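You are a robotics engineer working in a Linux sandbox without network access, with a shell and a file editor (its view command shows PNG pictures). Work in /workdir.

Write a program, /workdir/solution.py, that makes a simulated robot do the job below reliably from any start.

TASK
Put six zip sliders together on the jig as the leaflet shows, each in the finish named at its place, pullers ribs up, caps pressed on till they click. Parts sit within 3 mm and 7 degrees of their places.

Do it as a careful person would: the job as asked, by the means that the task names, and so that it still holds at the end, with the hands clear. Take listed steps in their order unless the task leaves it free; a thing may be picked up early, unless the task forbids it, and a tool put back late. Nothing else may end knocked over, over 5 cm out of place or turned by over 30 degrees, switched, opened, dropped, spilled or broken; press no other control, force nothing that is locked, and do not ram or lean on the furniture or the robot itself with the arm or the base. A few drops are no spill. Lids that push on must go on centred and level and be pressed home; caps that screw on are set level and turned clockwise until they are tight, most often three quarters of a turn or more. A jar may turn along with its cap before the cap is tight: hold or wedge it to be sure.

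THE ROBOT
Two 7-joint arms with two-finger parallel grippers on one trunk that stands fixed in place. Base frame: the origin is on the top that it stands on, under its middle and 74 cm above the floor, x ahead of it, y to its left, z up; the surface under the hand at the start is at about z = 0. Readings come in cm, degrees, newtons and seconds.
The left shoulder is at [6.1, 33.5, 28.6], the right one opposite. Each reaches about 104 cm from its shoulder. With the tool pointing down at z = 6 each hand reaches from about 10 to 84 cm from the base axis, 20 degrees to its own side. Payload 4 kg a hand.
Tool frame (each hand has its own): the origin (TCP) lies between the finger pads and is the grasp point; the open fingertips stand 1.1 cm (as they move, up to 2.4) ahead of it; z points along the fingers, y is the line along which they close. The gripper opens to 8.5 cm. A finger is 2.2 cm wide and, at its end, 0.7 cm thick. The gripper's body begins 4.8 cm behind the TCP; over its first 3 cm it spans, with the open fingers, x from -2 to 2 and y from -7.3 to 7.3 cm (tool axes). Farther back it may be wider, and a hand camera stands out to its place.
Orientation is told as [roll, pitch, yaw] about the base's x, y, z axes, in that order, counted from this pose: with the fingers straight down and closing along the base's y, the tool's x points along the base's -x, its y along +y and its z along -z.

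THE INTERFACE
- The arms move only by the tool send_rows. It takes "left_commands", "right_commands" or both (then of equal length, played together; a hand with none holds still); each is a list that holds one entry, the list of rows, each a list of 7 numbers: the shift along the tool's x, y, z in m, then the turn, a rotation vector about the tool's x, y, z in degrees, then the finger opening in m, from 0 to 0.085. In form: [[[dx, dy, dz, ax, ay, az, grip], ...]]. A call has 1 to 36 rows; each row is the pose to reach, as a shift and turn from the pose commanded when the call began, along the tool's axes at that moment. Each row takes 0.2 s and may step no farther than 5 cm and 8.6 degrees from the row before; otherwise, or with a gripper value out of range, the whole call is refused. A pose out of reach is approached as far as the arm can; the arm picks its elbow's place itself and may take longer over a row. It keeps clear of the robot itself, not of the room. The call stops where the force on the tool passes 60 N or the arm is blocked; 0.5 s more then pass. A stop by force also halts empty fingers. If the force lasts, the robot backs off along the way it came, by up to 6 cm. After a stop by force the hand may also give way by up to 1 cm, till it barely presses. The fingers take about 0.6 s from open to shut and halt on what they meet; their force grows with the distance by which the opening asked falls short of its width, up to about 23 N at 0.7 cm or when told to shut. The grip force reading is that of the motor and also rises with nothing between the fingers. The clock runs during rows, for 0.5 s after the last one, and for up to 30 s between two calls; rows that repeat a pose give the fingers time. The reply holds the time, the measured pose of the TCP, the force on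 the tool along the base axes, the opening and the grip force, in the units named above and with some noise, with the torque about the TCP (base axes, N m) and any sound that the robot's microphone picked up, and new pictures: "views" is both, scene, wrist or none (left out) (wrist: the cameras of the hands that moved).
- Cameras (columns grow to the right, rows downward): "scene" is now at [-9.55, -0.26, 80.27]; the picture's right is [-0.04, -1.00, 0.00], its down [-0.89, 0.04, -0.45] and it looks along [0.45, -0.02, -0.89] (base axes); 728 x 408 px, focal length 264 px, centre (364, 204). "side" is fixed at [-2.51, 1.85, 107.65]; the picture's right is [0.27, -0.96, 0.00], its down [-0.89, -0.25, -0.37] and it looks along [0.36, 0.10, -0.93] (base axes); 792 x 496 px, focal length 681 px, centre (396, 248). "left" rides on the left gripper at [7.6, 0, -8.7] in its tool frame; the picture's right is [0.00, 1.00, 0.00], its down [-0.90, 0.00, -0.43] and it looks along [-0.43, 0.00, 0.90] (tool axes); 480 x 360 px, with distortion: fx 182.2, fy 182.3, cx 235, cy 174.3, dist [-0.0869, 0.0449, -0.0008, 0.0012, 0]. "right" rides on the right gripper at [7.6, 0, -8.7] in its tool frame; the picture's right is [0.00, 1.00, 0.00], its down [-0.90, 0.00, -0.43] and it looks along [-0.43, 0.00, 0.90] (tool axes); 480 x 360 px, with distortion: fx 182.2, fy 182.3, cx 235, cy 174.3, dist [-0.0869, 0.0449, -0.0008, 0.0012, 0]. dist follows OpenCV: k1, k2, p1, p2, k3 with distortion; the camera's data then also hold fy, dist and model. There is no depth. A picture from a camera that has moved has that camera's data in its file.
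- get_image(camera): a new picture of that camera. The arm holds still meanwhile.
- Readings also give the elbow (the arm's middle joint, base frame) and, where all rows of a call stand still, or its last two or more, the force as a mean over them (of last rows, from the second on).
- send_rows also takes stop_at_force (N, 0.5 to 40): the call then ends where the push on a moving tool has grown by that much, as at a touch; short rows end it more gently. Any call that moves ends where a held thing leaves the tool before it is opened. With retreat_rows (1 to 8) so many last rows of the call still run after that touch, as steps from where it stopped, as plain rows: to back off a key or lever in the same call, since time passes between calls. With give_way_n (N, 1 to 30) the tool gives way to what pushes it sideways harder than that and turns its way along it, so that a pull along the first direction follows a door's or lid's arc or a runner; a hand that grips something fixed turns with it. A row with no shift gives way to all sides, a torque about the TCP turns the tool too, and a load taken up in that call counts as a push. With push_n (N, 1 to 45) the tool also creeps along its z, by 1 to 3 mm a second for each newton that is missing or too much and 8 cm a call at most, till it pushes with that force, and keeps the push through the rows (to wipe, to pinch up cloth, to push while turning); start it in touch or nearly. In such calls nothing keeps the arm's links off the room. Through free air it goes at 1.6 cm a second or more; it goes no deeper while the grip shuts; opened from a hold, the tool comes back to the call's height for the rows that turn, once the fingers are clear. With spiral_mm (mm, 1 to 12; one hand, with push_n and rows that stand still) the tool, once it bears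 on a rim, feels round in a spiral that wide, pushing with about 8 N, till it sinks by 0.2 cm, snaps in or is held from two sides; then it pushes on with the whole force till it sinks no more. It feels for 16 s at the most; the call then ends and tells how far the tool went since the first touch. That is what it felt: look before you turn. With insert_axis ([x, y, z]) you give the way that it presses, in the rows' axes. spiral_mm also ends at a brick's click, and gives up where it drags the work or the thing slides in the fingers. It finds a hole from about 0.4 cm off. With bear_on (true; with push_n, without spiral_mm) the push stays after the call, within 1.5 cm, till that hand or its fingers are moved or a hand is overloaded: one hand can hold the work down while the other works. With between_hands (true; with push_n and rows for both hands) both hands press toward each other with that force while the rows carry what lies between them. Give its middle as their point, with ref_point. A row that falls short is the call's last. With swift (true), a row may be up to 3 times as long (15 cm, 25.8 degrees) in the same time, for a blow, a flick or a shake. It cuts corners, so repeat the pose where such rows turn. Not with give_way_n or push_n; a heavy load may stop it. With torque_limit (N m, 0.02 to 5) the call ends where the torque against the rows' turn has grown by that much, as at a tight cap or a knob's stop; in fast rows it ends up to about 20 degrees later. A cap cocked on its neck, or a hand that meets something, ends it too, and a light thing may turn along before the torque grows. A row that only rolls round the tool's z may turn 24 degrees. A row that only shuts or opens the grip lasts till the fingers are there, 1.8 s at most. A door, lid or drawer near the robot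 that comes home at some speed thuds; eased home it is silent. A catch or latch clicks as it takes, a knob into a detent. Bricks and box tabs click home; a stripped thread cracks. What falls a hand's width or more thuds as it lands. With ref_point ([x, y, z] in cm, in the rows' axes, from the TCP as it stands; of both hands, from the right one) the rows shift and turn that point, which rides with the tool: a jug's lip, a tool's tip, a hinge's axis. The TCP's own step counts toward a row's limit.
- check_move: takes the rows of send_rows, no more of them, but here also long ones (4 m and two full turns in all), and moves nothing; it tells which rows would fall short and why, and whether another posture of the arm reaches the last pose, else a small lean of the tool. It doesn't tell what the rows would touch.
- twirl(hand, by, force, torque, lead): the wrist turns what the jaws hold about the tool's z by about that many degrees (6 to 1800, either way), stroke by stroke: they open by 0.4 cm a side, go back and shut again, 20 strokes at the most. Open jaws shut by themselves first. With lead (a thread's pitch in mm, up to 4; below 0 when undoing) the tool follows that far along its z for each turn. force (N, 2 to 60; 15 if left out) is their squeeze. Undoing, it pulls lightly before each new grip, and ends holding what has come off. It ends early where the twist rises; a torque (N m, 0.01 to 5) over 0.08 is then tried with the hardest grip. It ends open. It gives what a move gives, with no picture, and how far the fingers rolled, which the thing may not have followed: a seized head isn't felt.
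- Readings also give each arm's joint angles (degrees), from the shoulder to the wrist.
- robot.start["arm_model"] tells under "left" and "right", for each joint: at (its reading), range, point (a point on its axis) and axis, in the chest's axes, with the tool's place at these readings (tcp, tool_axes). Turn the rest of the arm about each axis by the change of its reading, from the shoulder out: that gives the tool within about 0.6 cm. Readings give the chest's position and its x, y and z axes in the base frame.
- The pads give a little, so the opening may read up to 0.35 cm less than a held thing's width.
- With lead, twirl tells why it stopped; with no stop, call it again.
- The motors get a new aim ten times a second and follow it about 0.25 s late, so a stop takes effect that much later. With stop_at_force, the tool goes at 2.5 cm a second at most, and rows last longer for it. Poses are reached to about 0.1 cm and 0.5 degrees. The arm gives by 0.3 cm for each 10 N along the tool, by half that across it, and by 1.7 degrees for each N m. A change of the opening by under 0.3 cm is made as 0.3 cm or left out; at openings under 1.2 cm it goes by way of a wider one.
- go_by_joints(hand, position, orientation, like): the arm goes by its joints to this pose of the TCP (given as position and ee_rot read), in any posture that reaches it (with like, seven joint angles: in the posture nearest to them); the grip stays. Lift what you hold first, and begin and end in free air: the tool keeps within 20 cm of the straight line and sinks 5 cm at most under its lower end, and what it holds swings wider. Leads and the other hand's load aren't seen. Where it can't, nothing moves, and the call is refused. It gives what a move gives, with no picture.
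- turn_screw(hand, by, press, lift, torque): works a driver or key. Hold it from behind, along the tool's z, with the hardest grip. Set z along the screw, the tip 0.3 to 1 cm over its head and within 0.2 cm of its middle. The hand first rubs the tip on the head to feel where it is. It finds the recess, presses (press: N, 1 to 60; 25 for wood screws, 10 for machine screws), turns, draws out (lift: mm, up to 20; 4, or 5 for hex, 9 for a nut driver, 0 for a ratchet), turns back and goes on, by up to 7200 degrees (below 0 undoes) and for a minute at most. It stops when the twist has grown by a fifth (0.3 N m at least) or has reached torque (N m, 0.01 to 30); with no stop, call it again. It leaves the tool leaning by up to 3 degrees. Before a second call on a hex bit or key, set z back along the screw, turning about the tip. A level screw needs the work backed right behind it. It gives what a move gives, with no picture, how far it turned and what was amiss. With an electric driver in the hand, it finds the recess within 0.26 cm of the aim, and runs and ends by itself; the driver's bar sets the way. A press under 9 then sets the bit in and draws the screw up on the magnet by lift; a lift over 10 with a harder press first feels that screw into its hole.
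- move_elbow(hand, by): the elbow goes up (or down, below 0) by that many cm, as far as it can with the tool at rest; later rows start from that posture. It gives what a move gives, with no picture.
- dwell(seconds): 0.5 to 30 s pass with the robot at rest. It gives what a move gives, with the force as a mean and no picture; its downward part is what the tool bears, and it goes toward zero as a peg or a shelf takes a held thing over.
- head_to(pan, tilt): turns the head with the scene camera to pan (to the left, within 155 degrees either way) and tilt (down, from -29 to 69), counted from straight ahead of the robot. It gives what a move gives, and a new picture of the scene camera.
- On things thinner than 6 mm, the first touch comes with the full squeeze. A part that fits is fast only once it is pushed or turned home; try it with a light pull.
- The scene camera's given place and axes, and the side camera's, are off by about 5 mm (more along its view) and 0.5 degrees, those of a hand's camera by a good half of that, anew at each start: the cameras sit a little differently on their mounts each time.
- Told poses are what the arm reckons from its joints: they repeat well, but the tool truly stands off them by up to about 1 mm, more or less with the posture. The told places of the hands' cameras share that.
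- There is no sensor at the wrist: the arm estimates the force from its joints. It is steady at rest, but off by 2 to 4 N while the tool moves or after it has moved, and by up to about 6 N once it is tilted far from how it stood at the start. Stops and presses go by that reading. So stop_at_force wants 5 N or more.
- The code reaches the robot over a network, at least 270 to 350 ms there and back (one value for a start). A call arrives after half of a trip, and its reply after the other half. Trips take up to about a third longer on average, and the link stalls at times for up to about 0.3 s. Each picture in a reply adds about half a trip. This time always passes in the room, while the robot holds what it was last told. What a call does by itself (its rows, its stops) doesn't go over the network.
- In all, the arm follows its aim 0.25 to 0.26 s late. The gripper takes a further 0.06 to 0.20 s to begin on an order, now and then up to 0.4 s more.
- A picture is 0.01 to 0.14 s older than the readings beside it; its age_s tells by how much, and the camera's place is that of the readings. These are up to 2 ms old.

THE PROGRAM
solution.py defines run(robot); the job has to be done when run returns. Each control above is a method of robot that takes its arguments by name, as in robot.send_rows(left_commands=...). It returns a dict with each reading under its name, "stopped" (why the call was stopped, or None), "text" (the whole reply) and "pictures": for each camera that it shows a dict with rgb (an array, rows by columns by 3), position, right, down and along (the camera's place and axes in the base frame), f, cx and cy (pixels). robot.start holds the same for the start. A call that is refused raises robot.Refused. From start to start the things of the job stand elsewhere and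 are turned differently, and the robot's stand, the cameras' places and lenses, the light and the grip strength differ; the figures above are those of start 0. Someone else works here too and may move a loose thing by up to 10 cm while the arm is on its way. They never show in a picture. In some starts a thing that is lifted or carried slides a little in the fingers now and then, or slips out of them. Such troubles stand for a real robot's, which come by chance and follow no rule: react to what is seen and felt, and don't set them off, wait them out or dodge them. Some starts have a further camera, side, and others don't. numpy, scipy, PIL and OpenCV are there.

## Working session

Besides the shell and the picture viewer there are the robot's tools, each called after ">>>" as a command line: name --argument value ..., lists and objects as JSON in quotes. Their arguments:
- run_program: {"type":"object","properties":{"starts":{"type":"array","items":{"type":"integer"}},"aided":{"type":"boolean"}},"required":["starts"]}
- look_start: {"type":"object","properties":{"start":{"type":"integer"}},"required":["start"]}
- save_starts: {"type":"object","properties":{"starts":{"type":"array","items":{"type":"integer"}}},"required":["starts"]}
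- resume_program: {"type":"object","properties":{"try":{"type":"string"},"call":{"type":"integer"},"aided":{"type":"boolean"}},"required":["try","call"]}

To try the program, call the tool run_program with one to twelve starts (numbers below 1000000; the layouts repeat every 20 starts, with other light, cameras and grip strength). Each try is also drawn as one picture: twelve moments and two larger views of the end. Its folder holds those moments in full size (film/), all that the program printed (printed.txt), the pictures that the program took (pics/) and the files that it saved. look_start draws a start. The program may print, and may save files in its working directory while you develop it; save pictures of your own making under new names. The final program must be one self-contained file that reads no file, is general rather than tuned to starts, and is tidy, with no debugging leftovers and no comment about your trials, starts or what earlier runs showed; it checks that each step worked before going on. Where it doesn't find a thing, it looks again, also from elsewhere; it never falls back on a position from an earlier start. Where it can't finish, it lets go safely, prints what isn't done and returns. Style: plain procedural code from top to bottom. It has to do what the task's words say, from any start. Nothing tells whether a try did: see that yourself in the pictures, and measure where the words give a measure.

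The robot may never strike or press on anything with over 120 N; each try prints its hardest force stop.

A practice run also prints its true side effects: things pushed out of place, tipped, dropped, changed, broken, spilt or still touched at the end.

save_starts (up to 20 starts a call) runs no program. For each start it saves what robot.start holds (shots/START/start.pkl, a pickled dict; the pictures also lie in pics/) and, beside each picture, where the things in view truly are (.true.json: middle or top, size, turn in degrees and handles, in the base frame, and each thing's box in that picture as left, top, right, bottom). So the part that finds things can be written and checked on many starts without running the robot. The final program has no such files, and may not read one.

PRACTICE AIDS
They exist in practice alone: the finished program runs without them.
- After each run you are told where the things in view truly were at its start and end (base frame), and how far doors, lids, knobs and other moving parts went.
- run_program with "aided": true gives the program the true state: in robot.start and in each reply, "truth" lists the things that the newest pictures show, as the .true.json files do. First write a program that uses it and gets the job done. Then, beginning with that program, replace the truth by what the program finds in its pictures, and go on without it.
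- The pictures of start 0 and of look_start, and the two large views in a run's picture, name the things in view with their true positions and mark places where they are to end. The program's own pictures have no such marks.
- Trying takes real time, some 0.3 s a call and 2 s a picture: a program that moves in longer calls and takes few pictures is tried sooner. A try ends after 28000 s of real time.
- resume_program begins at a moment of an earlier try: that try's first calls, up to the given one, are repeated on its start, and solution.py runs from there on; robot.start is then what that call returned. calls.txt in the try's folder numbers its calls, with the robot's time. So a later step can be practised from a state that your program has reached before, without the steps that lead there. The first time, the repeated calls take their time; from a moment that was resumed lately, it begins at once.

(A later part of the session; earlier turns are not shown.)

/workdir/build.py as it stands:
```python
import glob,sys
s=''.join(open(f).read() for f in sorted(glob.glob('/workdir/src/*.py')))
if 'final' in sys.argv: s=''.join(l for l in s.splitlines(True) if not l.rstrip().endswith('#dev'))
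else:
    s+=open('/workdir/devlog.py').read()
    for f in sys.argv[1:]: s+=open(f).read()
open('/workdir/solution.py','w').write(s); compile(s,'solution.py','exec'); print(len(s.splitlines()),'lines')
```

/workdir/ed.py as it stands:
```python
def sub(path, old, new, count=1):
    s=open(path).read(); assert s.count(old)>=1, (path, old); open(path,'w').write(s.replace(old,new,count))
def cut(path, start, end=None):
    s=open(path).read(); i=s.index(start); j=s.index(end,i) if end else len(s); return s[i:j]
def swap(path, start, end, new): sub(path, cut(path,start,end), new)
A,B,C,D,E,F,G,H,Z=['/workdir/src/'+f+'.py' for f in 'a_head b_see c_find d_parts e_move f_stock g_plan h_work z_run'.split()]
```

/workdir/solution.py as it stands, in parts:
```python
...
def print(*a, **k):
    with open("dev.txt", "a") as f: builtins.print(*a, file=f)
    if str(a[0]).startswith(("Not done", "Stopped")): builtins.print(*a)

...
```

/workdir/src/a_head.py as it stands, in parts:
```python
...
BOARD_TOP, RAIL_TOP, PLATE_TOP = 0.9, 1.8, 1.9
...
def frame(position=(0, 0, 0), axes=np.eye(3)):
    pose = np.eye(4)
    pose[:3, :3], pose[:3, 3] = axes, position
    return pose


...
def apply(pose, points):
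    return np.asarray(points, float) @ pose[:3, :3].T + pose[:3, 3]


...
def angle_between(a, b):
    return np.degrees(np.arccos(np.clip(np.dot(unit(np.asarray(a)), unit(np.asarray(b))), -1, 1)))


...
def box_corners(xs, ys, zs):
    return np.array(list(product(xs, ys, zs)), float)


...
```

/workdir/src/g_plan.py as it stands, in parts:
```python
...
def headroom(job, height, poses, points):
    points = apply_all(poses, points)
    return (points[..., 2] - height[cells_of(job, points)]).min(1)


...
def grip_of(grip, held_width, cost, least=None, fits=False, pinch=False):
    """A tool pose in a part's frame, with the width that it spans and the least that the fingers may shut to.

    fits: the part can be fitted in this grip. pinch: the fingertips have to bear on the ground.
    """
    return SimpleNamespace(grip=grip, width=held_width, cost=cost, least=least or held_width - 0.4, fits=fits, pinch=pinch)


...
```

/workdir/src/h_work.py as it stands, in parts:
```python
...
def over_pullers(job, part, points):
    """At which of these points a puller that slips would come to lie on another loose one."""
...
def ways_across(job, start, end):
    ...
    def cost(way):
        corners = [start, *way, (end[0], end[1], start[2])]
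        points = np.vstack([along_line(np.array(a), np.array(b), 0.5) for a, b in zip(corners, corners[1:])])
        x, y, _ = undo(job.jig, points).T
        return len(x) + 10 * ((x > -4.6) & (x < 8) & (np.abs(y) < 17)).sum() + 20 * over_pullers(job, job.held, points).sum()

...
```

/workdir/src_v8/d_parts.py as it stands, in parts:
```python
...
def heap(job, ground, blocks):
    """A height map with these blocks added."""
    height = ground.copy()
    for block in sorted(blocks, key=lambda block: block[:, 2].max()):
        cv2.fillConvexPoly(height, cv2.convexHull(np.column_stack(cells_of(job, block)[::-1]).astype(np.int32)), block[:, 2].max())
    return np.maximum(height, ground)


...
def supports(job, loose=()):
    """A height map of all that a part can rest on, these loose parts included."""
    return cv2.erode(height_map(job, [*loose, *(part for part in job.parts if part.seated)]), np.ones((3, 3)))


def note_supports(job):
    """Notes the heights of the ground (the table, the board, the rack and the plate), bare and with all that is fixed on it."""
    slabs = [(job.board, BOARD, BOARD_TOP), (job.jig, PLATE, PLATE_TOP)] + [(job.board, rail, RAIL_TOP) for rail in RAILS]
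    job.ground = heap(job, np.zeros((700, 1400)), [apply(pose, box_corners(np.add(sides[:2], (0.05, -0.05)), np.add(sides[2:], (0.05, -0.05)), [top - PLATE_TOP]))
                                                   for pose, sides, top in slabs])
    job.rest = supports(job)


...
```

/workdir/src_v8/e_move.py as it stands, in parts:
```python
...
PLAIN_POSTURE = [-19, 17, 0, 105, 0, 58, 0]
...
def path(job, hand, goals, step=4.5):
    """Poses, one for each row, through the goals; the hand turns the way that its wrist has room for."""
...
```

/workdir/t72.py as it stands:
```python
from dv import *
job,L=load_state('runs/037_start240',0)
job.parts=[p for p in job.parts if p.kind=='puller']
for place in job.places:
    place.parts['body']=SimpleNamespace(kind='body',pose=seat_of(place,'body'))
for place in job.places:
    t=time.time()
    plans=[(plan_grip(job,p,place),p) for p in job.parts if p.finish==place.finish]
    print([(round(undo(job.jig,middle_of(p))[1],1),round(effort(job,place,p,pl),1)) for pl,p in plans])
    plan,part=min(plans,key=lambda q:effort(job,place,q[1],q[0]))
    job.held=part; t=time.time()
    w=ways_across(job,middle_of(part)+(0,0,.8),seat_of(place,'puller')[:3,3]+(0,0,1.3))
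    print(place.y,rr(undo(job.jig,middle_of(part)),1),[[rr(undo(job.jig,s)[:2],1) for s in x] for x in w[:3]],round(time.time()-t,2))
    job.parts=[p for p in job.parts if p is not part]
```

```bash
cd /workdir && python t72.py; python - <<'E'
from ed import *
sub(H,"return len(x) + 10 * ((x > -4.6) & (x < 8) & (np.abs(y) < 17)).sum() + 20 * over_pullers(job, job.held, points).sum()",
"over_holders = (x > -4.6) & (x < 8) & (np.abs(y) < 17)\n        return len(x) + 10 * (over_holders | over_pullers(job, job.held, points)).sum()")
E
echo; python t72.py; cat src/e_move.py
```

```text
[(np.float64(7.6), np.float64(10.2)), (np.float64(-2.7), np.float64(16.5))]
14.0 [11.8, 7.6, 0.0] [[], [[11.9, 10.8]], [[11.9, 10.8], [11.9, 14.0], [9.0, 19.5]]] 0.04
[(np.float64(2.6), np.float64(10.0)), (np.float64(-13.1), np.float64(20.2))]
8.399999999999999 [11.8, 2.6, -0.1] [[[11.9, 8.4]], [[11.9, 5.5], [11.9, 8.4]], [[11.9, 5.5]]] 0.04
[(np.float64(13.1), np.float64(6.5)), (np.float64(-7.7), np.float64(11.5))]
2.8 [11.8, 13.1, 0.1] [[[11.9, 7.9], [11.9, 2.8]], [[11.9, 2.8]], [[11.9, 7.9]]] 0.03
[(np.float64(-13.1), np.float64(15.0))]
-2.8 [11.7, -13.1, -0.2] [[[9.0, -19.5], [-5.6, -19.5], [-5.6, -2.8]], [], [[9.0, -19.5], [-5.6, -19.5], [-5.6, -13.1]]] 0.03
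[(np.float64(-7.7), np.float64(8.1))]
-8.399999999999999 [11.7, -7.7, 0.0] [[], [[11.9, -8.4]], [[11.9, -8.0]]] 0.02
[(np.float64(-2.7), np.float64(8.6))]
-14.0 [11.7, -2.7, -0.0] [[[9.0, -19.5]], [[11.9, -8.4], [9.0, -19.5]], [[11.9, -8.4], [11.9, -14.0], [9.0, -19.5]]] 0.02

[(np.float64(7.6), np.float64(10.2)), (np.float64(-2.7), np.float64(16.5))]
14.0 [11.8, 7.6, 0.0] [[], [[11.9, 10.8], [11.9, 14.0], [9.0, 19.5]], [[11.9, 10.8]]] 0.04
[(np.float64(2.6), np.float64(10.0)), (np.float64(-13.1), np.float64(20.2))]
8.399999999999999 [11.8, 2.6, -0.1] [[[11.9, 8.4]], [[11.9, 5.5], [11.9, 8.4]], [[11.9, 5.5]]] 0.04
[(np.float64(13.1), np.float64(6.5)), (np.float64(-7.7), np.float64(11.5))]
2.8 [11.8, 13.1, 0.1] [[[11.9, 7.9], [11.9, 2.8]], [[11.9, 2.8]], [[11.9, 7.9]]] 0.03
[(np.float64(-13.1), np.float64(15.0))]
-2.8 [11.7, -13.1, -0.2] [[[9.0, -19.5], [-5.6, -19.5], [-5.6, -2.8]], [], [[9.0, -19.5], [-5.6, -19.5], [-5.6, -13.1]]] 0.03
[(np.float64(-7.7), np.float64(8.1))]
-8.399999999999999 [11.7, -7.7, 0.0] [[], [[11.9, -8.4]], [[11.9, -8.0]]] 0.02
[(np.float64(-2.7), np.float64(8.6))]
-14.0 [11.7, -2.7, -0.0] [[[9.0, -19.5]], [[11.9, -8.4], [9.0, -19.5]], [[11.9, -8.4], [11.9, -14.0], [9.0, -19.5]]] 0.02


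# ---------------------------------------------------------------- moving the arms

CLEAR_HEIGHT = 5.2
PLAIN_POSTURE = [-19, 17, 0, 105, 0, 58, 0]
HAND_BALLS = np.array([(0, 0, z, 4.6) for z in (-9.5, -14, -19, -25, -31)] + [(7.6, 0, -9.5, 2.8), (6, 0, -13.5, 2.8)]
                      + [(x, side * y, z, radius) for side in (-1, 1)
                         for x, y, z, radius in ((0, 1.5, 0, 1.6), (0, 4.2, -2, 1.6), (0, 5.2, -5.5, 2.1), (4, 2, -17.5, 4))])


def hand_at(position, yaw, pitch=0.0):
    """A tool pose: fingers down, turned by yaw, with the camera's side raised by pitch."""
    return frame(position, turn(z=yaw) @ turn(y=pitch) @ DOWN)


def tool_pose(job, hand):
    axes = Rotation.from_euler("xyz", job.now[hand + "_ee_rot"], degrees=True).as_matrix() @ DOWN
    return frame(job.now[hand + "_position"], axes)


def yaw_and_lean(pose):
    axis = np.cross([0, 0, -1], pose[:3, 2])
    lean = unit(axis) * angle_between(pose[:3, 2], (0, 0, -1))
    return heading((turn(*-lean) @ pose[:3, :3] @ DOWN)[:, 0]), lean


def wrist_rolls(job, hand, poses):
    """How far the wrist is rolled from the middle of its range at each pose."""
    x, z = poses[:, :3, 0], poses[:, :3, 2]
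    out = poses[:, :3, 3] - 31 * z - job.shoulder[hand]
    return wrap(heading((x + z * x[:, 2:] / (1 - z[:, 2:])).T) - heading(out.T))


def room(job, hand, poses):
    """Least clearance at each pose: from the robot's columns, the leaflet, the wall, the ends of the arm's reach,
    and the postures with the upper arm upright, in which the shoulder's joints wind up."""
    centres, radii = apply_all(poses, HAND_BALLS[:, :3]), HAND_BALLS[:, 3]
    wrist = (poses[:, :3, 3] - 31 * poses[:, :3, 2] - job.shoulder[hand]).T
    reach, outward = np.linalg.norm(wrist, axis=0), np.sign(job.shoulder[hand][1]) * poses[:, 1, 3]
    upright = np.hypot(np.hypot(*wrist[:2]) - 6.5, wrist[2] - 41.6) - 31.4
    gaps = [reach - 25.0, 71.5 - reach, upright, 30 + outward, 57 - outward, (centres[..., 1] - radii - job.wall - 2).min(1)]
    for (x, y, _), radius in [(shoulder, 5.5) for shoulder in job.shoulder.values()] + [((0, 0, 0), 8.0)]:
        gaps.append((np.hypot(centres[..., 0] - x, centres[..., 1] - y) - radii - radius).min(1))
    if job.leaflet is not None:
        x, y, z = np.moveaxis(undo(job.leaflet, centres), -1, 0)
        gaps.append((np.maximum.reduce([0.858 * (19.1 - x) + 0.513 * (z + 1.2), np.abs(y) - 22, z - 26]) - radii).min(1))
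        gaps.append((26 - x).min(1))
    return np.min(gaps, axis=0)


def strain(job, hand, poses):
    """How awkward each pose is for an arm: about 0 if easy, over 100 if it can't be done."""
    rolls, gaps = np.abs(wrist_rolls(job, hand, poses)), room(job, hand, poses)
    leans = np.degrees(np.arccos(np.clip(-poses[:, 2, 2], -1, 1)))
    return (leans / 12 + (rolls / 100) ** 3 + np.maximum(2.5 - gaps, 0)
            + 100 * (gaps < 0.5) + 100 * (rolls > 140))


def path(job, hand, goals, step=4.5):
    """Poses, one for each row, through the goals; the hand turns the way that its wrist has room for."""
    at, joints = job.aim[hand], job.now[hand + "_joint angles"]
    felt = job.roll_sign[hand] * (joints[4] + joints[6])
    roll = felt + wrap(wrist_rolls(job, hand, at[None])[0] - felt)
    poses = []
    for goal in goals:
        (yaw, lean), (goal_yaw, goal_lean) = yaw_and_lean(at), yaw_and_lean(goal)
        by, goal_roll = wrap(goal_yaw - yaw), wrist_rolls(job, hand, goal[None])[0]
        if abs(by) > 30:
            by = goal_roll - roll + wrap(by - goal_roll + roll)
        roll += by + wrap(goal_roll - roll - by)
        shift = goal[:3, 3] - at[:3, 3]
        count = math.ceil(max(np.linalg.norm(shift) / step, (abs(by) + np.linalg.norm(goal_lean - lean)) / 7.5) - 1e-3)
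        for share in np.linspace(0, 1, max(count, 1) + 1)[1:]:
            axes = turn(*(lean + share * (goal_lean - lean))) @ turn(z=yaw + share * by) @ DOWN
            poses.append(frame(at[:3, 3] + share * shift, axes))
        at = goal
    return poses


def elbow_path(job, hand, poses):
    """Where the elbow goes as the arm follows these poses with the least turning of its joints."""
    arm, angles, elbows = job.arm[hand], np.array(job.now[hand + "_joint angles"]), []
    for goal in np.repeat(poses, 2, axis=0):
        link, joints = frame(job.chest), []
        for point, axis, by in zip(np.array(arm["point"]), np.array(arm["axis"]), angles - arm["at"]):
            joints.append((apply(link, point), link[:3, :3] @ axis))
            link = link @ frame(point, turn(*(axis * by))) @ frame(-point)
        tool, (points, axes) = link @ frame(arm["tcp"], np.transpose(arm["tool_axes"])), np.transpose(joints, (1, 0, 2))
        miss = [*(goal - tool)[:3, 3], *Rotation.from_matrix(goal[:3, :3] @ tool[:3, :3].T).as_rotvec()]
        angles = angles + np.degrees(np.linalg.pinv(np.hstack([np.cross(axes, tool[:3, 3] - points), axes]).T, 1e-3) @ miss)
        elbows.append(points[3])
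    return np.array(elbows[1::2])


def raise_elbow(job, hand):
    print("  elbow", hand, job.now[hand + "_joint angles"], job.now[hand + "_elbow"])  #dev
    with suppress(job.robot.Refused):
        job.now = job.robot.move_elbow(hand=hand, by=25)
        log_call(job, hand, job.aim[hand])  #dev
    print("  elbow now", job.now[hand + "_joint angles"], job.now[hand + "_elbow"])  #dev


def rows_clear_of_wall(job, hand, poses):
    """How many of these poses the arm can follow before its elbow swings out near the wall on the right."""
    if hand == "left" or len(poses) < 4:
        return len(poses)
    near = elbow_path(job, hand, poses)[:, 1] < min(job.wall + 9, job.now["right_elbow"][1] - 1)
    return near.argmax() if near.any() else len(poses)


def move(job, hand, goals=(), opening=None, hold=0, step=4.5, touching=False, **options):
    """Takes a hand through the goals; gives False if it was stopped on the way.

    A hand that ends up touching nothing is then taken to be where it reads, which corrects its next move.
    """
    if opening is not None:
        job.opening[hand] = opening
    poses = path(job, hand, goals, step) or [job.aim[hand]]
    poses += poses[-1:] * hold
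    while poses:
        count = rows_clear_of_wall(job, hand, poses[:22])
        if count < min(len(poses), 3):
            raise_elbow(job, hand)
            count = max(rows_clear_of_wall(job, hand, poses[:22]), 2)
        now, poses = poses[:count], poses[count:]
        rows = [[*pose[:3, 3] / 100, *Rotation.from_matrix(pose[:3, :3]).as_rotvec(degrees=True), job.opening[hand] / 100]
                for pose in np.linalg.inv(job.aim[hand]) @ np.array(now)]
        extras = {name: value for name, value in options.items() if name != "views" or not poses}
        job.now = job.robot.send_rows(**{hand + "_commands": [np.array(rows).tolist()]}, **extras)
        job.rows = np.array(now, np.float32)  #dev
        log_call(job, hand, now[-1])  #dev
        job.clicked = "snap" in job.now["text"] or (job.clicked and "pop" not in job.now["text"])
        short = np.abs(tool_pose(job, hand) - now[-1])
        stopped = bool(job.now["stopped"]) or ("out of reach" in job.now["text"] and (short[:3, 3].max() > 0.4 or short[:3, :3].max() > 0.05))
        job.aim[hand] = now[-1] if (poses or touching) and not stopped else tool_pose(job, hand)
        if stopped:
            return False
    return True


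def raised(job, hand, pose):
    """The pose, lifted if need be till the fingers and what they hold pass over everything on the table."""
    points = box_corners((-1.1, 1.1), (-2.5, 2.5), [2.4])
    if job.held is not None:
        points = np.vstack([points, apply(np.linalg.inv(job.held.grip), SHAPES[job.held.kind].points)])
    return shifted(pose, z=max(0.0, CLEAR_HEIGHT - apply(pose, points)[:, 2].min()))


def route(job, hand, goal):
    """Goals that lead up, across and down to a pose, round the robot's columns and the leaflet."""
    first, last = raised(job, hand, job.aim[hand]), raised(job, hand, goal)
    side = np.sign(job.shoulder[hand][1])
    stops = [(x, side * y, z) for z in (8, 16) for x, y in ((36, 26), (34, 12), (30, 0), (40, 38), (28, 12))]
    ways = [[]] + [[frame(stop, end[:3, :3])] for stop in stops for end in (last, first)]
    ways += [[frame(stop, first[:3, :3]), frame(stop, last[:3, :3])] for stop in stops]
    need, gaps = min(0.8, *room(job, hand, np.array([first, last]))) - 0.05, []
    for way in ways:
        gaps.append(room(job, hand, np.array([first] + path(job, hand, [first, *way, last]))).min())
        if gaps[-1] > need:
            break
    return [first, *ways[np.argmax(gaps)], last, goal]


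def wound_up(job, hand):
    joints = job.now[hand + "_joint angles"]
    return joints[1] < 0 or abs(joints[2]) > 55


def park(job, hand):
    """Takes a hand out of the other's way, and its arm to a plain posture."""
    side = np.sign(job.shoulder[hand][1])
    place, yaw = (42, side * 45, 22), wrap(180 + side * 20)

    def away():
        return np.linalg.norm(job.aim[hand][:3, 3] - place) > 3

    for _ in range(2):
        if away():
            move(job, hand, route(job, hand, hand_at(place, yaw)))
    if away():
        move(job, hand, [shifted(job.aim[hand], z=8)])
    if away() or wound_up(job, hand):
        print("  by joints", hand, job.now[hand + "_joint angles"])  #dev
        with suppress(job.robot.Refused):
            job.now = job.robot.go_by_joints(hand=hand, position=list(map(float, place)), orientation=[0, 0, float(yaw)], like=PLAIN_POSTURE)
            log_call(job, hand, hand_at(place, yaw))  #dev
            job.aim[hand] = tool_pose(job, hand)


def travel(job, hand, goal, opening=None, **options):
    """Takes a hand to a pose in free air, with the other one out of its way."""
    park(job, HANDS[hand == "left"])
    clear = raised(job, hand, job.aim[hand])
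    if clear[2, 3] > job.aim[hand][2, 3] + 1.0 and (opening not in (None, job.opening[hand]) or wound_up(job, hand)):
        move(job, hand, [clear])
    if wound_up(job, hand):
        raise_elbow(job, hand)
    if wound_up(job, hand) and job.held is None:
        park(job, hand)
    return move(job, hand, route(job, hand, goal), opening, **options)


def width(job, hand):
    return job.now[hand + "_grip_width"]


def photograph(job, hand, goal=None, opening=None):
    """A view from a pose of the hand, or from where it is."""
    if goal is None or not travel(job, hand, goal, opening, hold=3, views="wrist"):
        move(job, hand, hold=2, views="wrist")
    log_picture(job, hand)  #dev
    return make_view(job.now["pictures"][hand], tool_pose(job, hand), job.mount[hand], width(job, hand))


def lookouts(job, hand, point, height, slant):
    """Three poses from which the camera sees a point from three sides, and how awkward they are."""
    across, sets = unit(np.cross((0, 0, 1), point - job.shoulder[hand])), []
    slants = np.pad(np.vstack([(0, 0), 0.3 * COMPASS, 0.6 * COMPASS]), ((0, 0), (0, 1)))
    for lean, yaw in product((0, 12, 24, 36), range(0, 360, 20)):
        axes = turn(*(across * lean)) @ turn(z=yaw) @ DOWN
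        above = raised(job, hand, frame(point + (0, 0, height) - axes @ CAMERA_AT, axes))
        sets.append(np.tile(above, (len(slants), 3, 1, 1)))
        sets[-1][..., :3, 3] += height * (slants[:, None] + np.array([(0.07, -0.33, 0), (0.07, 0.33, 0), (-0.44, 0, 0)]) @ turn(z=yaw).T)
    poses, lens = np.reshape(sets, (-1, 4, 4)), job.lens[hand]
    around = apply_all(np.linalg.inv(poses), point + box_corners((-1.7, 0, 1.7), (-1.7, 0, 1.7), [0]))
    costs = strain(job, hand, poses) + 30 * (sample(lens.free, project(lens, around)) < 0.9).mean(1)
    costs += 0.004 * np.abs(wrist_rolls(job, hand, poses) - wrist_rolls(job, hand, job.aim[hand][None]))
    costs = costs.reshape(len(sets), -1, 3).mean(2) + 8 * np.linalg.norm(slants - slant, axis=1)
    return poses.reshape(-1, 3, 4, 4)[costs.argmin()], costs.min()


def survey_poses(job, hand):
    side = np.sign(job.shoulder[hand][1])
    stations = ((39, 41, 21, 0), (31, 39, 11, 80), (29, 15, 14, 50), (18, 9, 11, 30), (42, 21, 19, -10))
    return [hand_at((x, side * y, z), 180 + side * yaw) for x, y, z, yaw in stations]


def survey(job):
    """Views of the whole table."""
    return [photograph(job, hand, pose, 8.5) for hand in HANDS for pose in survey_poses(job, hand)]


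def follow_jig(job, views, point):
    """Checks in close views of a point on the jig that it stands where it did, and finds it anew if not."""
    found = fit_jig(job.jig, views)
    print("  jig share", np.round(found.shares, 2)) if np.mean(found.shares) < 0.55 else None  #dev
    pose = found.pose if np.mean(found.shares) > 0.42 else find_jig(survey(job))
    if pose is not None and (apart(apply(pose, undo(job.jig, point)), point) > 0.4 or angle_between(pose[:3, 0], job.jig[:3, 0]) > 2):
        note_jig(job, pose)


def look_at(job, point, hand=None, height=14.5, slant=0.0):
    """Three views of a point, by the given hand or else the one that does it best; fewer if there is no room for them."""
    point = np.array([point[0], point[1], job.rest[cells_of(job, np.array(point))] + 0.8])
    x, y, _ = undo(job.jig, point)
    hand = hand or HANDS[int(y < -15.5 * (x > 7))]
    choices = [(*lookouts(job, side, point, above, slant), side, above) for side in HANDS for above in {height, 14.5}]
    poses, _, hand, _ = min(choices, key=lambda choice: choice[1] + 4 * (choice[2] != hand) + 6 * (choice[3] != height))
    poses = [pose for pose in poses if room(job, hand, pose[None])[0] > 0.2]
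    job.look = SimpleNamespace(hand=hand, views=[photograph(job, hand, pose, 8.5) for pose in poses])
    if poses and -8 < x < 5 and abs(y) < 18:
        follow_jig(job, job.look.views, point)
    return job.look.views
```

```bash
cd /workdir && cp -r src src_v9 && python build.py final && python - <<'E'
import ast,re
s=open('/workdir/solution.py').read()
t=ast.parse(s)
names=[n.name for n in t.body if isinstance(n,ast.FunctionDef)]
for n in t.body:
    if isinstance(n,ast.Assign):
        for tg in n.targets:
            names+=[x.id for x in ast.walk(tg) if isinstance(x,ast.Name)]
print([n for n in names if len(re.findall(r'\b'+n+r'\b',s))<2])
print([l for l in s.splitlines() if 'log_' in l or 'print(' in l or '#' in l and '# ---' not in l])
print(max(map(len,s.splitlines())), sum(len(l)>150 for l in s.splitlines()), sum(len(l)>140 for l in s.splitlines()))
E
python -m pyflakes solution.py 2>&1 | head; cat src/b_see.py src/c_find.py
```

```text
1866 lines
[]
['BLOOM = 0.012  # blur draws an edge toward its dark side, by this many pixels for each unit of contrast', 'TIPPING = {"body": (48, 100), "puller": (40, 40), "cap": (28, 112)}  # let go at less tilt, a part falls upright, or on its side', 'PAD_GIVE = 0.05  # of each cm by which the hand aims below a thing that it presses on', '            # Fingers that open while they still bear on the cap can make it catch before it is down.', '        print("Stopped early:", repr(trouble))', '        print("Not done: the jig wasn\'t found.")', '                print(f"Not done: the {place.finish} {kind} at place {number} from the left.")']
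162 6 16
python3.13: No module named pyflakes


# ---------------------------------------------------------------- pictures

CONTRASTS = np.array([[40, 40, 40], [185, -185, 0], [120, 120, -240]], np.float32)
BLOOM = 0.012  # blur draws an edge toward its dark side, by this many pixels for each unit of contrast


def project(view, points):
    local = undo(view.pose, points)
    return local[..., :2] / np.maximum(local[..., 2:], 0.5) * view.focal + view.centre


def paint(view, mask, points, value):
    """Fills the outline that these points have in the picture."""
    hull = cv2.convexHull(np.round(8 * project(view, points)).astype(np.int32))
    cv2.fillConvexPoly(mask, hull, value, shift=3)


def sample(image, pixels):
    pixels = pixels.astype(np.float32)
    values = cv2.remap(image, pixels.reshape(-1, pixels.shape[-2], 2), None, cv2.INTER_LINEAR)
    return values.reshape(pixels.shape[:-1] + image.shape[2:])


def gradients(image):
    return [cv2.Scharr(image, -1, dx, 1 - dx) / 32 for dx in (1, 0)]


def make_view(picture, tool, mount, opening):
    """A hand camera's picture without distortion, with its gradients and the part that the hand leaves free."""
    view = SimpleNamespace(pose=tool @ mount, focal=picture["f"], centre=np.array([picture["cx"], picture["cy"]]))
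    lens = np.array([[picture["f"], 0, picture["cx"]], [0, picture["fy"], picture["cy"]], [0, 0, 1]])
    straight = lens.copy()
    straight[1, 1] = picture["f"]
    size = picture["rgb"].shape[1::-1]
    source = cv2.initUndistortRectifyMap(lens, np.array(picture["dist"]), None, straight, size, cv2.CV_32FC2)[0]
    view.rgb = cv2.remap(picture["rgb"], source, None, cv2.INTER_CUBIC, borderMode=cv2.BORDER_REPLICATE)
    view.grey = cv2.GaussianBlur(view.rgb.mean(2, dtype=np.float32), (0, 0), 0.7)
    view.du, view.dv = gradients(cv2.GaussianBlur(np.log(view.rgb + np.float32(20)) @ CONTRASTS.T, (0, 0), 0.7))
    view.grain = 1.0 + 1.8 * np.median(np.linalg.norm(view.du, axis=2))
    view.free = ((source > 3) & (source < np.array(size) - 4)).all(2).astype(np.float32)
    tip, half = tip_depth(opening), opening / 2
    blocks = [box_corners((-3.9, 3.9), (-7.5, 7.5), (-9.5, -7.0)), box_corners((-2.1, 2.1), (-7.5, 7.5), (-7.0, -4.6))]
    for side in (-1, 1):
        blocks += [box_corners((-1.2, 1.2), (side * (half - 0.1), side * (half + 0.9)), (tip - 3.9, tip + 0.1)),
                   box_corners((-1.0, 1.0), (side * (half + 0.7), side * (half + 1.7)), (tip - 3.9, tip - 0.6)),
                   np.vstack([box_corners((-1.6, 1.6), (side * half, side * (half + 3.4)), [tip - 3.2]),
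                              box_corners((-2.1, 2.1), (side * 0.4, side * 7.6), [-5.5])])]
    for block in blocks:
        paint(view, view.free, apply(tool, block), 0)
    return view


# ---------------------------------------------------------------- fitting shapes to pictures

def in_sight(shape, pose, view, hides, anywhere=False):
    """The edge points of a shape that a view shows, with what each one counts for."""
    points, eye = apply(pose, shape.points), view.pose[:3, 3]
    pixels = project(view, points)
    free = np.flatnonzero((sample(view.free, pixels) > 0.9) | anywhere)
    toward = unit(eye - points[free])[:, None] * np.geomspace(0.12, 4.0, 22)[:, None]
    local = toward @ pose[:3, :3]
    clear = ~inside(shape, shape.points[free, None] + local).any(1)
    clear[clear] = ~hides(points[free[clear], None] + toward[clear])
    seen = free[clear]
    outline = ~inside(shape, shape.points[seen, None] - local[clear, 1:]).any(1)
    strokes = project(view, points[seen] + shape.tangents[seen] @ pose[:3, :3].T) - pixels[seen]
    lengths, ways = np.linalg.norm(strokes, axis=1), unit(strokes)
    normals = ways[:, ::-1] * (1, -1)
    along, across, parallel = (a.astype(np.float32) @ b.T.astype(np.float32) for a, b in ((ways, pixels[seen]), (normals, pixels[seen]), (ways, ways)))
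    along = 1 - np.abs(along - along.diagonal()[:, None]) / np.maximum(lengths, 0.1).astype(np.float32)
    across = 1 - np.square((across - across.diagonal()[:, None]) / 2.1)
    crowd = (np.maximum(along, 0) * np.maximum(across, 0) * np.square(np.square(parallel))).sum(1)
    return SimpleNamespace(seen=seen, weights=lengths / np.maximum(crowd, 1), outline=outline, normals=normals)


def nearest_edges(view, pixels, normals, reach):
    """For each point, the offset along its normal of the picture's best edge, and how good that edge is (0 to 1)."""
    offsets = np.arange(-2.4 * reach - 0.6, 2.4 * reach + 0.9, 0.6)
    spots = pixels[:, None] + offsets[:, None] * normals[:, None]
    aside = normals[:, None, ::-1] * (2, -2)
    du, dv = (sum(sample(image, spots + k * aside) for k in (-1, 0, 1)) / 3 for image in (view.du, view.dv))
    nu, nv = normals[:, 0, None, None], normals[:, 1, None, None]
    rise = du * nu + dv * nv
    across, along = np.linalg.norm(rise, axis=2), np.linalg.norm(du * nv - dv * nu, axis=2)
    left, mid, right = across[:, :-2], across[:, 1:-1], across[:, 2:]
    where = offsets[1:-1] + 0.3 * np.clip((right - left) / np.maximum(2 * mid - left - right, 1e-6), -1, 1)
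    where = where + np.clip(BLOOM * rise[:, 1:-1, 0], -1, 1)
    strength = np.maximum(mid - 1.3 * along[:, 1:-1], 0) * (mid >= left) * (mid >= right)
    merit = strength / (strength + view.grain) * np.exp(-0.5 * (where / reach) ** 2)
    best = np.arange(len(merit)), merit.argmax(1)
    return where[best], merit[best]


def motion(arms):
    """How points move with a shift (cm) and a turn (degrees) about the place that their arms start from."""
    spins = np.radians(np.cross(np.eye(3), arms[:, None])).transpose(0, 2, 1)
    return np.concatenate([np.broadcast_to(np.eye(3), spins.shape), spins], axis=2)


def fit(shape, pose, views, slack, hides, reaches=(3.0, 2.0, 1.4, 1.0, 0.8), floor=None):
    """Moves a shape till its edges lie on those of the pictures.

    slack: how far it may go along and about the base's axes. floor: heights that it has to rest on.
    Gives its pose, a score to compare with other fits, and for each view the share of its outline that was found.
    """
    stiffness, moved = np.diag(1 / np.square(slack)), np.zeros(6)
    for reach in reaches:
        sights = [(view, in_sight(shape, pose, view, hides)) for view in views]
        for _ in range(2):
            middle = apply(pose, shape.middle)
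            matrix, pull = stiffness.copy(), -stiffness @ moved
            for view, sight in sights:
                if len(sight.seen):
                    points = apply(pose, shape.points[sight.seen])
                    pixels = project(view, points)
                    offsets, merit = nearest_edges(view, pixels, sight.normals, reach)
                    slope = np.column_stack([sight.normals, -((pixels - view.centre) * sight.normals).sum(1) / view.focal])
                    slope = slope @ view.pose[:3, :3].T * view.focal / undo(view.pose, points)[:, 2:]
                    rows = np.einsum("ni,nij->nj", slope, motion(points - middle))
                    weighted = rows.T * sight.weights * merit ** 2 * 0.5 / reach
                    matrix, pull = matrix + weighted @ rows, pull + weighted @ offsets
            if floor:
                points = apply(pose, shape.points)
                gaps = points[:, 2] - floor(points)
                row = motion(points[[gaps.argmin()]] - middle)[0, 2]
                matrix, pull = matrix + 60 * np.outer(row, row), pull - 60 * row * np.clip(gaps.min(), -0.3, 0.3)
            step = np.linalg.solve(matrix, pull)
            pose = frame(middle + step[:3], turn(*step[3:])) @ frame(-middle) @ pose
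            moved += step
    score, shares = 0.0, []
    for view in views:
        sight = in_sight(shape, pose, view, hides)
        if not sight.outline.any():
            shares.append(0.0)
            continue
        merit = nearest_edges(view, project(view, apply(pose, shape.points[sight.seen])), sight.normals, 0.9)[1]
        scale = np.linalg.norm(apply(pose, shape.middle) - view.pose[:3, 3]) / view.focal
        score += scale * sight.weights @ (merit - np.where(sight.outline, 0.3, 0.2))
        shares.append(np.average(merit[sight.outline], weights=sight.weights[sight.outline] + 1e-6))
    return SimpleNamespace(pose=pose, score=score, shares=shares)


def nothing(rays):
    return np.zeros(len(rays), bool)


# ---------------------------------------------------------------- the camera, the jig and its labels

def find_mount(pictures):
    """Where a camera truly sits on its hand, from the open pads in its pictures."""
    views = [make_view(picture, np.eye(4), frame(CAMERA_AT, CAMERA_AXES), 8.5) for picture in pictures]
    for view in views:
        view.free[:] = 1
    fits = [fit(OPEN_PADS, frame(start), views, (0.5, 0.5, 0.5, 0.01, 0.01, 0.01), nothing, (3, 2, 1.2, 0.8))
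            for start in product((-0.5, -0.17, 0.17, 0.5), (-0.4, 0, 0.4), (-0.4, 0, 0.4))]
    return frame(CAMERA_AT - max(fits, key=lambda found: found.score).pose[:3, 3], CAMERA_AXES)


def grid(xs, ys, z):
    return np.stack(np.broadcast_arrays(xs[:, None], ys, z), axis=-1)


def overhead(views, images, masks, points):
    """The weighted mean of what the views show at these points, and the weight behind it."""
    total, weight = 0.0, 0.0
    for view, image, mask in zip(views, images, masks):
        pixels = project(view, points)
        sight = view.pose[:3, 3] - points
        share = (sample(mask, pixels) > 0.9) * (sight[..., 2] / np.linalg.norm(sight, axis=-1)) ** 3
        total, weight = total + share * sample(image, pixels), weight + share
    return (total / np.maximum(weight, 1e-6)).astype(np.float32), weight


def fit_jig(pose, views):
    return fit(JIG, pose, views, (1, 1, 0.001, 0.001, 0.001, 2), nothing)


def find_jig(views):
    """The jig's pose, from its blue plate and its holders; None if it isn't seen."""
    points = grid(np.arange(8, 64, 0.2), np.arange(-55, 55, 0.2), PLATE_TOP)
    blues = [np.log((view.rgb[..., 2] + np.float32(8)) / (view.rgb[..., 0] + np.float32(8))) for view in views]
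    blue = overhead(views, blues, [view.free for view in views], points)[0]
    plate = cv2.morphologyEx((blue > np.percentile(blue, (50, 97)).mean()).astype(np.uint8), cv2.MORPH_OPEN, np.ones((5, 5)))
    outlines = cv2.findContours(plate, cv2.RETR_EXTERNAL, cv2.CHAIN_APPROX_SIMPLE)[0]
    if not outlines:
        return None
    corners = cv2.boxPoints(cv2.minAreaRect(max(outlines, key=cv2.contourArea)))[:, ::-1] * 0.2 + points[0, 0, :2]
    short = min(corners[1] - corners[0], corners[2] - corners[1], key=np.linalg.norm)
    pose = frame((*corners.mean(0), PLATE_TOP), turn(z=heading(short * np.sign(short[0])))) @ frame((-np.mean(PLATE[:2]), 0, 0))
    views = [view for view in views if apart(view.pose[:3, 3], pose[:3, 3]) < 32]
    found = max((fit_jig(shifted(pose, x, y), views) for x in (-0.5, 0, 0.5) for y in (-1, 0, 1)), key=lambda found: found.score)
    return found.pose if max(found.shares, default=0) > 0.5 else None


def find_leaflet(jig, views):
    """The leaflet's pose: it stands behind the board, but not always in the middle."""
    fits = [fit(LEAFLET, jig @ frame((0, y, 0)), views, (0.5, 0.5, 0.001, 0.001, 0.001, 0.1), nothing, (3, 1.5)) for y in np.arange(-14, 14, 0.5)]
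    return max(fits, key=lambda found: found.score).pose


def strokes(patch):
    return cv2.GaussianBlur(patch, (0, 0), 1.5) - cv2.GaussianBlur(patch, (0, 0), 3.5)


def read_label(jig, views, y):
    """The finish named in front of the holder at y, and by how much that word suits better than the next."""
    points = apply(jig, grid(LABEL_X + np.arange(0.95, -0.85, -0.04), y + np.arange(2.8, -2.8, -0.04), 0.0))
    seen = strokes(np.log(overhead(views, [view.grey for view in views], [view.free for view in views], points)[0] + 10))
    likeness = {}
    for word in ("gold", "silver", "black"):
        canvas = cv2.putText(np.zeros((90, 330), np.uint8), word.upper(), (10, 70), cv2.FONT_HERSHEY_SIMPLEX, 2.4, 255, 9)
        left, top, length, height = cv2.boundingRect(canvas)
        sizes = [cv2.resize(np.float32(canvas[top:top + height, left:left + length]), (96, tall), interpolation=cv2.INTER_AREA) for tall in (19, 22, 25)]
        likeness[word] = max(cv2.matchTemplate(seen, strokes(cv2.GaussianBlur(np.pad(letters, 4), (0, 0), 1.5)), cv2.TM_CCOEFF_NORMED).max()
                             for letters in sizes)
    print(y, {k: round(float(v), 2) for k, v in likeness.items()})  #dev
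    *_, second, best = sorted(likeness, key=likeness.get)
    return best, likeness[best] - likeness[second]
```

```bash
cd /workdir && awk 'length>140 {print FILENAME": "$0}' src/*.py | grep -v '#dev'
```

```text
src/b_see.py:     along, across, parallel = (a.astype(np.float32) @ b.T.astype(np.float32) for a, b in ((ways, pixels[seen]), (normals, pixels[seen]), (ways, ways)))
src/c_find.py:     fits = [fit(LEAFLET, jig @ frame((0, y, 0)), views, (0.5, 0.5, 0.001, 0.001, 0.001, 0.1), nothing, (3, 1.5)) for y in np.arange(-14, 14, 0.5)]
src/c_find.py:         sizes = [cv2.resize(np.float32(canvas[top:top + height, left:left + length]), (96, tall), interpolation=cv2.INTER_AREA) for tall in (19, 22, 25)]
src/d_parts.py:     job.ground = heap(job, np.zeros((700, 1400)), [apply(pose, box_corners(np.add(sides[:2], (0.05, -0.05)), np.add(sides[2:], (0.05, -0.05)), [top - PLATE_TOP]))
src/d_parts.py:         rim = np.vstack([box_corners((-0.85, -0.65, -0.45, 0.45, 0.65, 0.85), (-0.33, 0.33), [0]), box_corners((-0.92, 0.92), (-0.2, 0.2), [0])])
src/d_parts.py:     others = [part for part in job.parts if part.kind == "puller" and not part.seated and part is not but and apart(middle_of(part), spot) < 4.5]
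src/e_move.py:         stopped = bool(job.now["stopped"]) or ("out of reach" in job.now["text"] and (short[:3, 3].max() > 0.4 or short[:3, :3].max() > 0.05))
src/e_move.py:             job.now = job.robot.go_by_joints(hand=hand, position=list(map(float, place)), orientation=[0, 0, float(yaw)], like=PLAIN_POSTURE)
src/g_plan.py:         grips += [grip_of(on_pad_corner(np.array([0, 0.45 * np.sign(yaw * pitch), 0.12]), yaw, pitch, 6.0), 6.0, 17, pinch=True) for pitch in (-14, 14)]
src/g_plan.py:                     grips.append(grip_of(grip, held_width, 7 * (1 - share) + 30 * max(0.45 - share, 0) + 0.4 * abs(shift) + 0.5 * (axis == 0)))
src/g_plan.py:                     ways.append(SimpleNamespace(**{**vars(grip), "pose": pose, "opening": openings[options.argmin()], "cost": grip.cost + options.min()}))
src/g_plan.py:     costs = np.repeat(spot_costs, len(turns)) + strain(job, hand, poses) + 6 * (lifts + gaps) + tilts / 10 + 100 * (headroom(job, maps.tight, poses, body) < -0.1)
src/h_work.py:             poses = np.array([at] + path(job, hand, [frame(stop - turned @ middle, turned) for stop, turned in zip(way, axes)] + [goal], 1.8))
src/h_work.py:         if part.kind == other.kind == "puller" and not other.seated and abs(x) < 0.9 and abs(y) < 1.0 and z > 0.12 and part.pose[2, 2] > 0.995:
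src/h_work.py:     return np.array([x, y, z, max(min(turned, 180 - turned) if part.kind == "cap" else turned, angle_between(part.pose[:3, 2], seat[:3, 2]))])
src/h_work.py:     start, end = (frame(apply(place.holder, (SEAT["cap"][0] - back, y, 1.4 + tip_depth(0.0))), job.aim[hand][:3, :3]) for back in (2.8, 2.05))
```

```bash
cd /workdir && python - <<'E'
from ed import *
sub(B,"""(a.astype(np.float32) @ b.T.astype(np.float32) for a, b in ((ways, pixels[seen]), (normals, pixels[seen]), (ways, ways)))""",
"""(a.astype(np.float32) @ b.T.astype(np.float32)
                               for a, b in ((ways, pixels[seen]), (normals, pixels[seen]), (ways, ways)))""")
sub(C,"nothing, (3, 1.5)) for y in np.arange(-14, 14, 0.5)]","nothing, (3, 1.5))\n            for y in np.arange(-14, 14, 0.5)]")
sub(C,"interpolation=cv2.INTER_AREA) for tall in (19, 22, 25)]","interpolation=cv2.INTER_AREA)\n                 for tall in (19, 22, 25)]")
swap(D,"    job.ground = heap(job, np.zeros((700, 1400))","    job.rest = supports(job)",
"""    blocks = [apply(pose, box_corners(np.add(sides[:2], (0.05, -0.05)), np.add(sides[2:], (0.05, -0.05)), [top - PLATE_TOP]))
              for pose, sides, top in slabs]
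    job.ground = heap(job, np.zeros((700, 1400)), blocks)
""")
sub(D,"(-0.33, 0.33), [0]), box_corners((-0.92","(-0.33, 0.33), [0]),\n                         box_corners((-0.92")
sub(D,"""[part for part in job.parts if part.kind == "puller" and not part.seated and part is not but and apart""",
"""[part for part in job.parts
              if part.kind == "puller" and not part.seated and part is not but and apart""")
sub(E,"""        stopped = bool(job.now["stopped"]) or ("out of reach" in job.now["text"] and (short[:3, 3].max() > 0.4 or short[:3, :3].max() > 0.05))
""","""        fell_short = "out of reach" in job.now["text"] and (short[:3, 3].max() > 0.4 or short[:3, :3].max() > 0.05)
        stopped = bool(job.now["stopped"]) or fell_short
""")
sub(E,"orientation=[0, 0, float(yaw)], like=PLAIN_POSTURE)","orientation=[0, 0, float(yaw)],\n                                             like=PLAIN_POSTURE)")
sub(G,"6.0, 17, pinch=True) for pitch in (-14, 14)]","6.0, 17, pinch=True)\n                  for pitch in (-14, 14)]")
sub(G,"""                    grips.append(grip_of(grip, held_width, 7 * (1 - share) + 30 * max(0.45 - share, 0) + 0.4 * abs(shift) + 0.5 * (axis == 0)))
""","""                    cost = 7 * (1 - share) + 30 * max(0.45 - share, 0) + 0.4 * abs(shift) + 0.5 * (axis == 0)
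                    grips.append(grip_of(grip, held_width, cost))
""")
sub(G,"""                    ways.append(SimpleNamespace(**{**vars(grip), "pose": pose, "opening": openings[options.argmin()], "cost": grip.cost + options.min()}))
""","""                    choice = {"pose": pose, "opening": openings[options.argmin()], "cost": grip.cost + options.min()}
                    ways.append(SimpleNamespace(**{**vars(grip), **choice}))
""")
sub(G,"+ tilts / 10 + 100 * (headroom(job, maps.tight, poses, body) < -0.1)","+ tilts / 10\n    costs += 100 * (headroom(job, maps.tight, poses, body) < -0.1)")
sub(H,"""            poses = np.array([at] + path(job, hand, [frame(stop - turned @ middle, turned) for stop, turned in zip(way, axes)] + [goal], 1.8))
""","""            stops = [frame(stop - turned @ middle, turned) for stop, turned in zip(way, axes)]
            poses = np.array([at] + path(job, hand, stops + [goal], 1.8))
""")
sub(H,"""        if part.kind == other.kind == "puller" and not other.seated and abs(x) < 0.9 and abs(y) < 1.0 and z > 0.12 and part.pose[2, 2] > 0.995:
""","""        squarely = abs(x) < 0.9 and abs(y) < 1.0 and z > 0.12 and part.pose[2, 2] > 0.995
        if squarely and part.kind == other.kind == "puller" and not other.seated:
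""")
sub(H,"""    return np.array([x, y, z, max(min(turned, 180 - turned) if part.kind == "cap" else turned, angle_between(part.pose[:3, 2], seat[:3, 2]))])
""","""    tilted = angle_between(part.pose[:3, 2], seat[:3, 2])
    return np.array([x, y, z, max(min(turned, 180 - turned) if part.kind == "cap" else turned, tilted)])
""")
sub(H,"job.aim[hand][:3, :3]) for back in (2.8, 2.05))","job.aim[hand][:3, :3])\n                  for back in (2.8, 2.05))")
E
awk 'length>140 {print FILENAME": "$0}' src/*.py | grep -v '#dev'; diff -r src src_v9 | grep -c '^[<>]'; python t72.py | head -4; python build.py
```

```text
50
[(np.float64(7.6), np.float64(10.2)), (np.float64(-2.7), np.float64(16.5))]
14.0 [11.8, 7.6, 0.0] [[], [[11.9, 10.8], [11.9, 14.0], [9.0, 19.5]], [[11.9, 10.8]]] 0.04
[(np.float64(2.6), np.float64(10.0)), (np.float64(-13.1), np.float64(20.2))]
8.399999999999999 [11.8, 2.6, -0.1] [[[11.9, 8.4]], [[11.9, 5.5], [11.9, 8.4]], [[11.9, 5.5]]] 0.04
1970 lines
```

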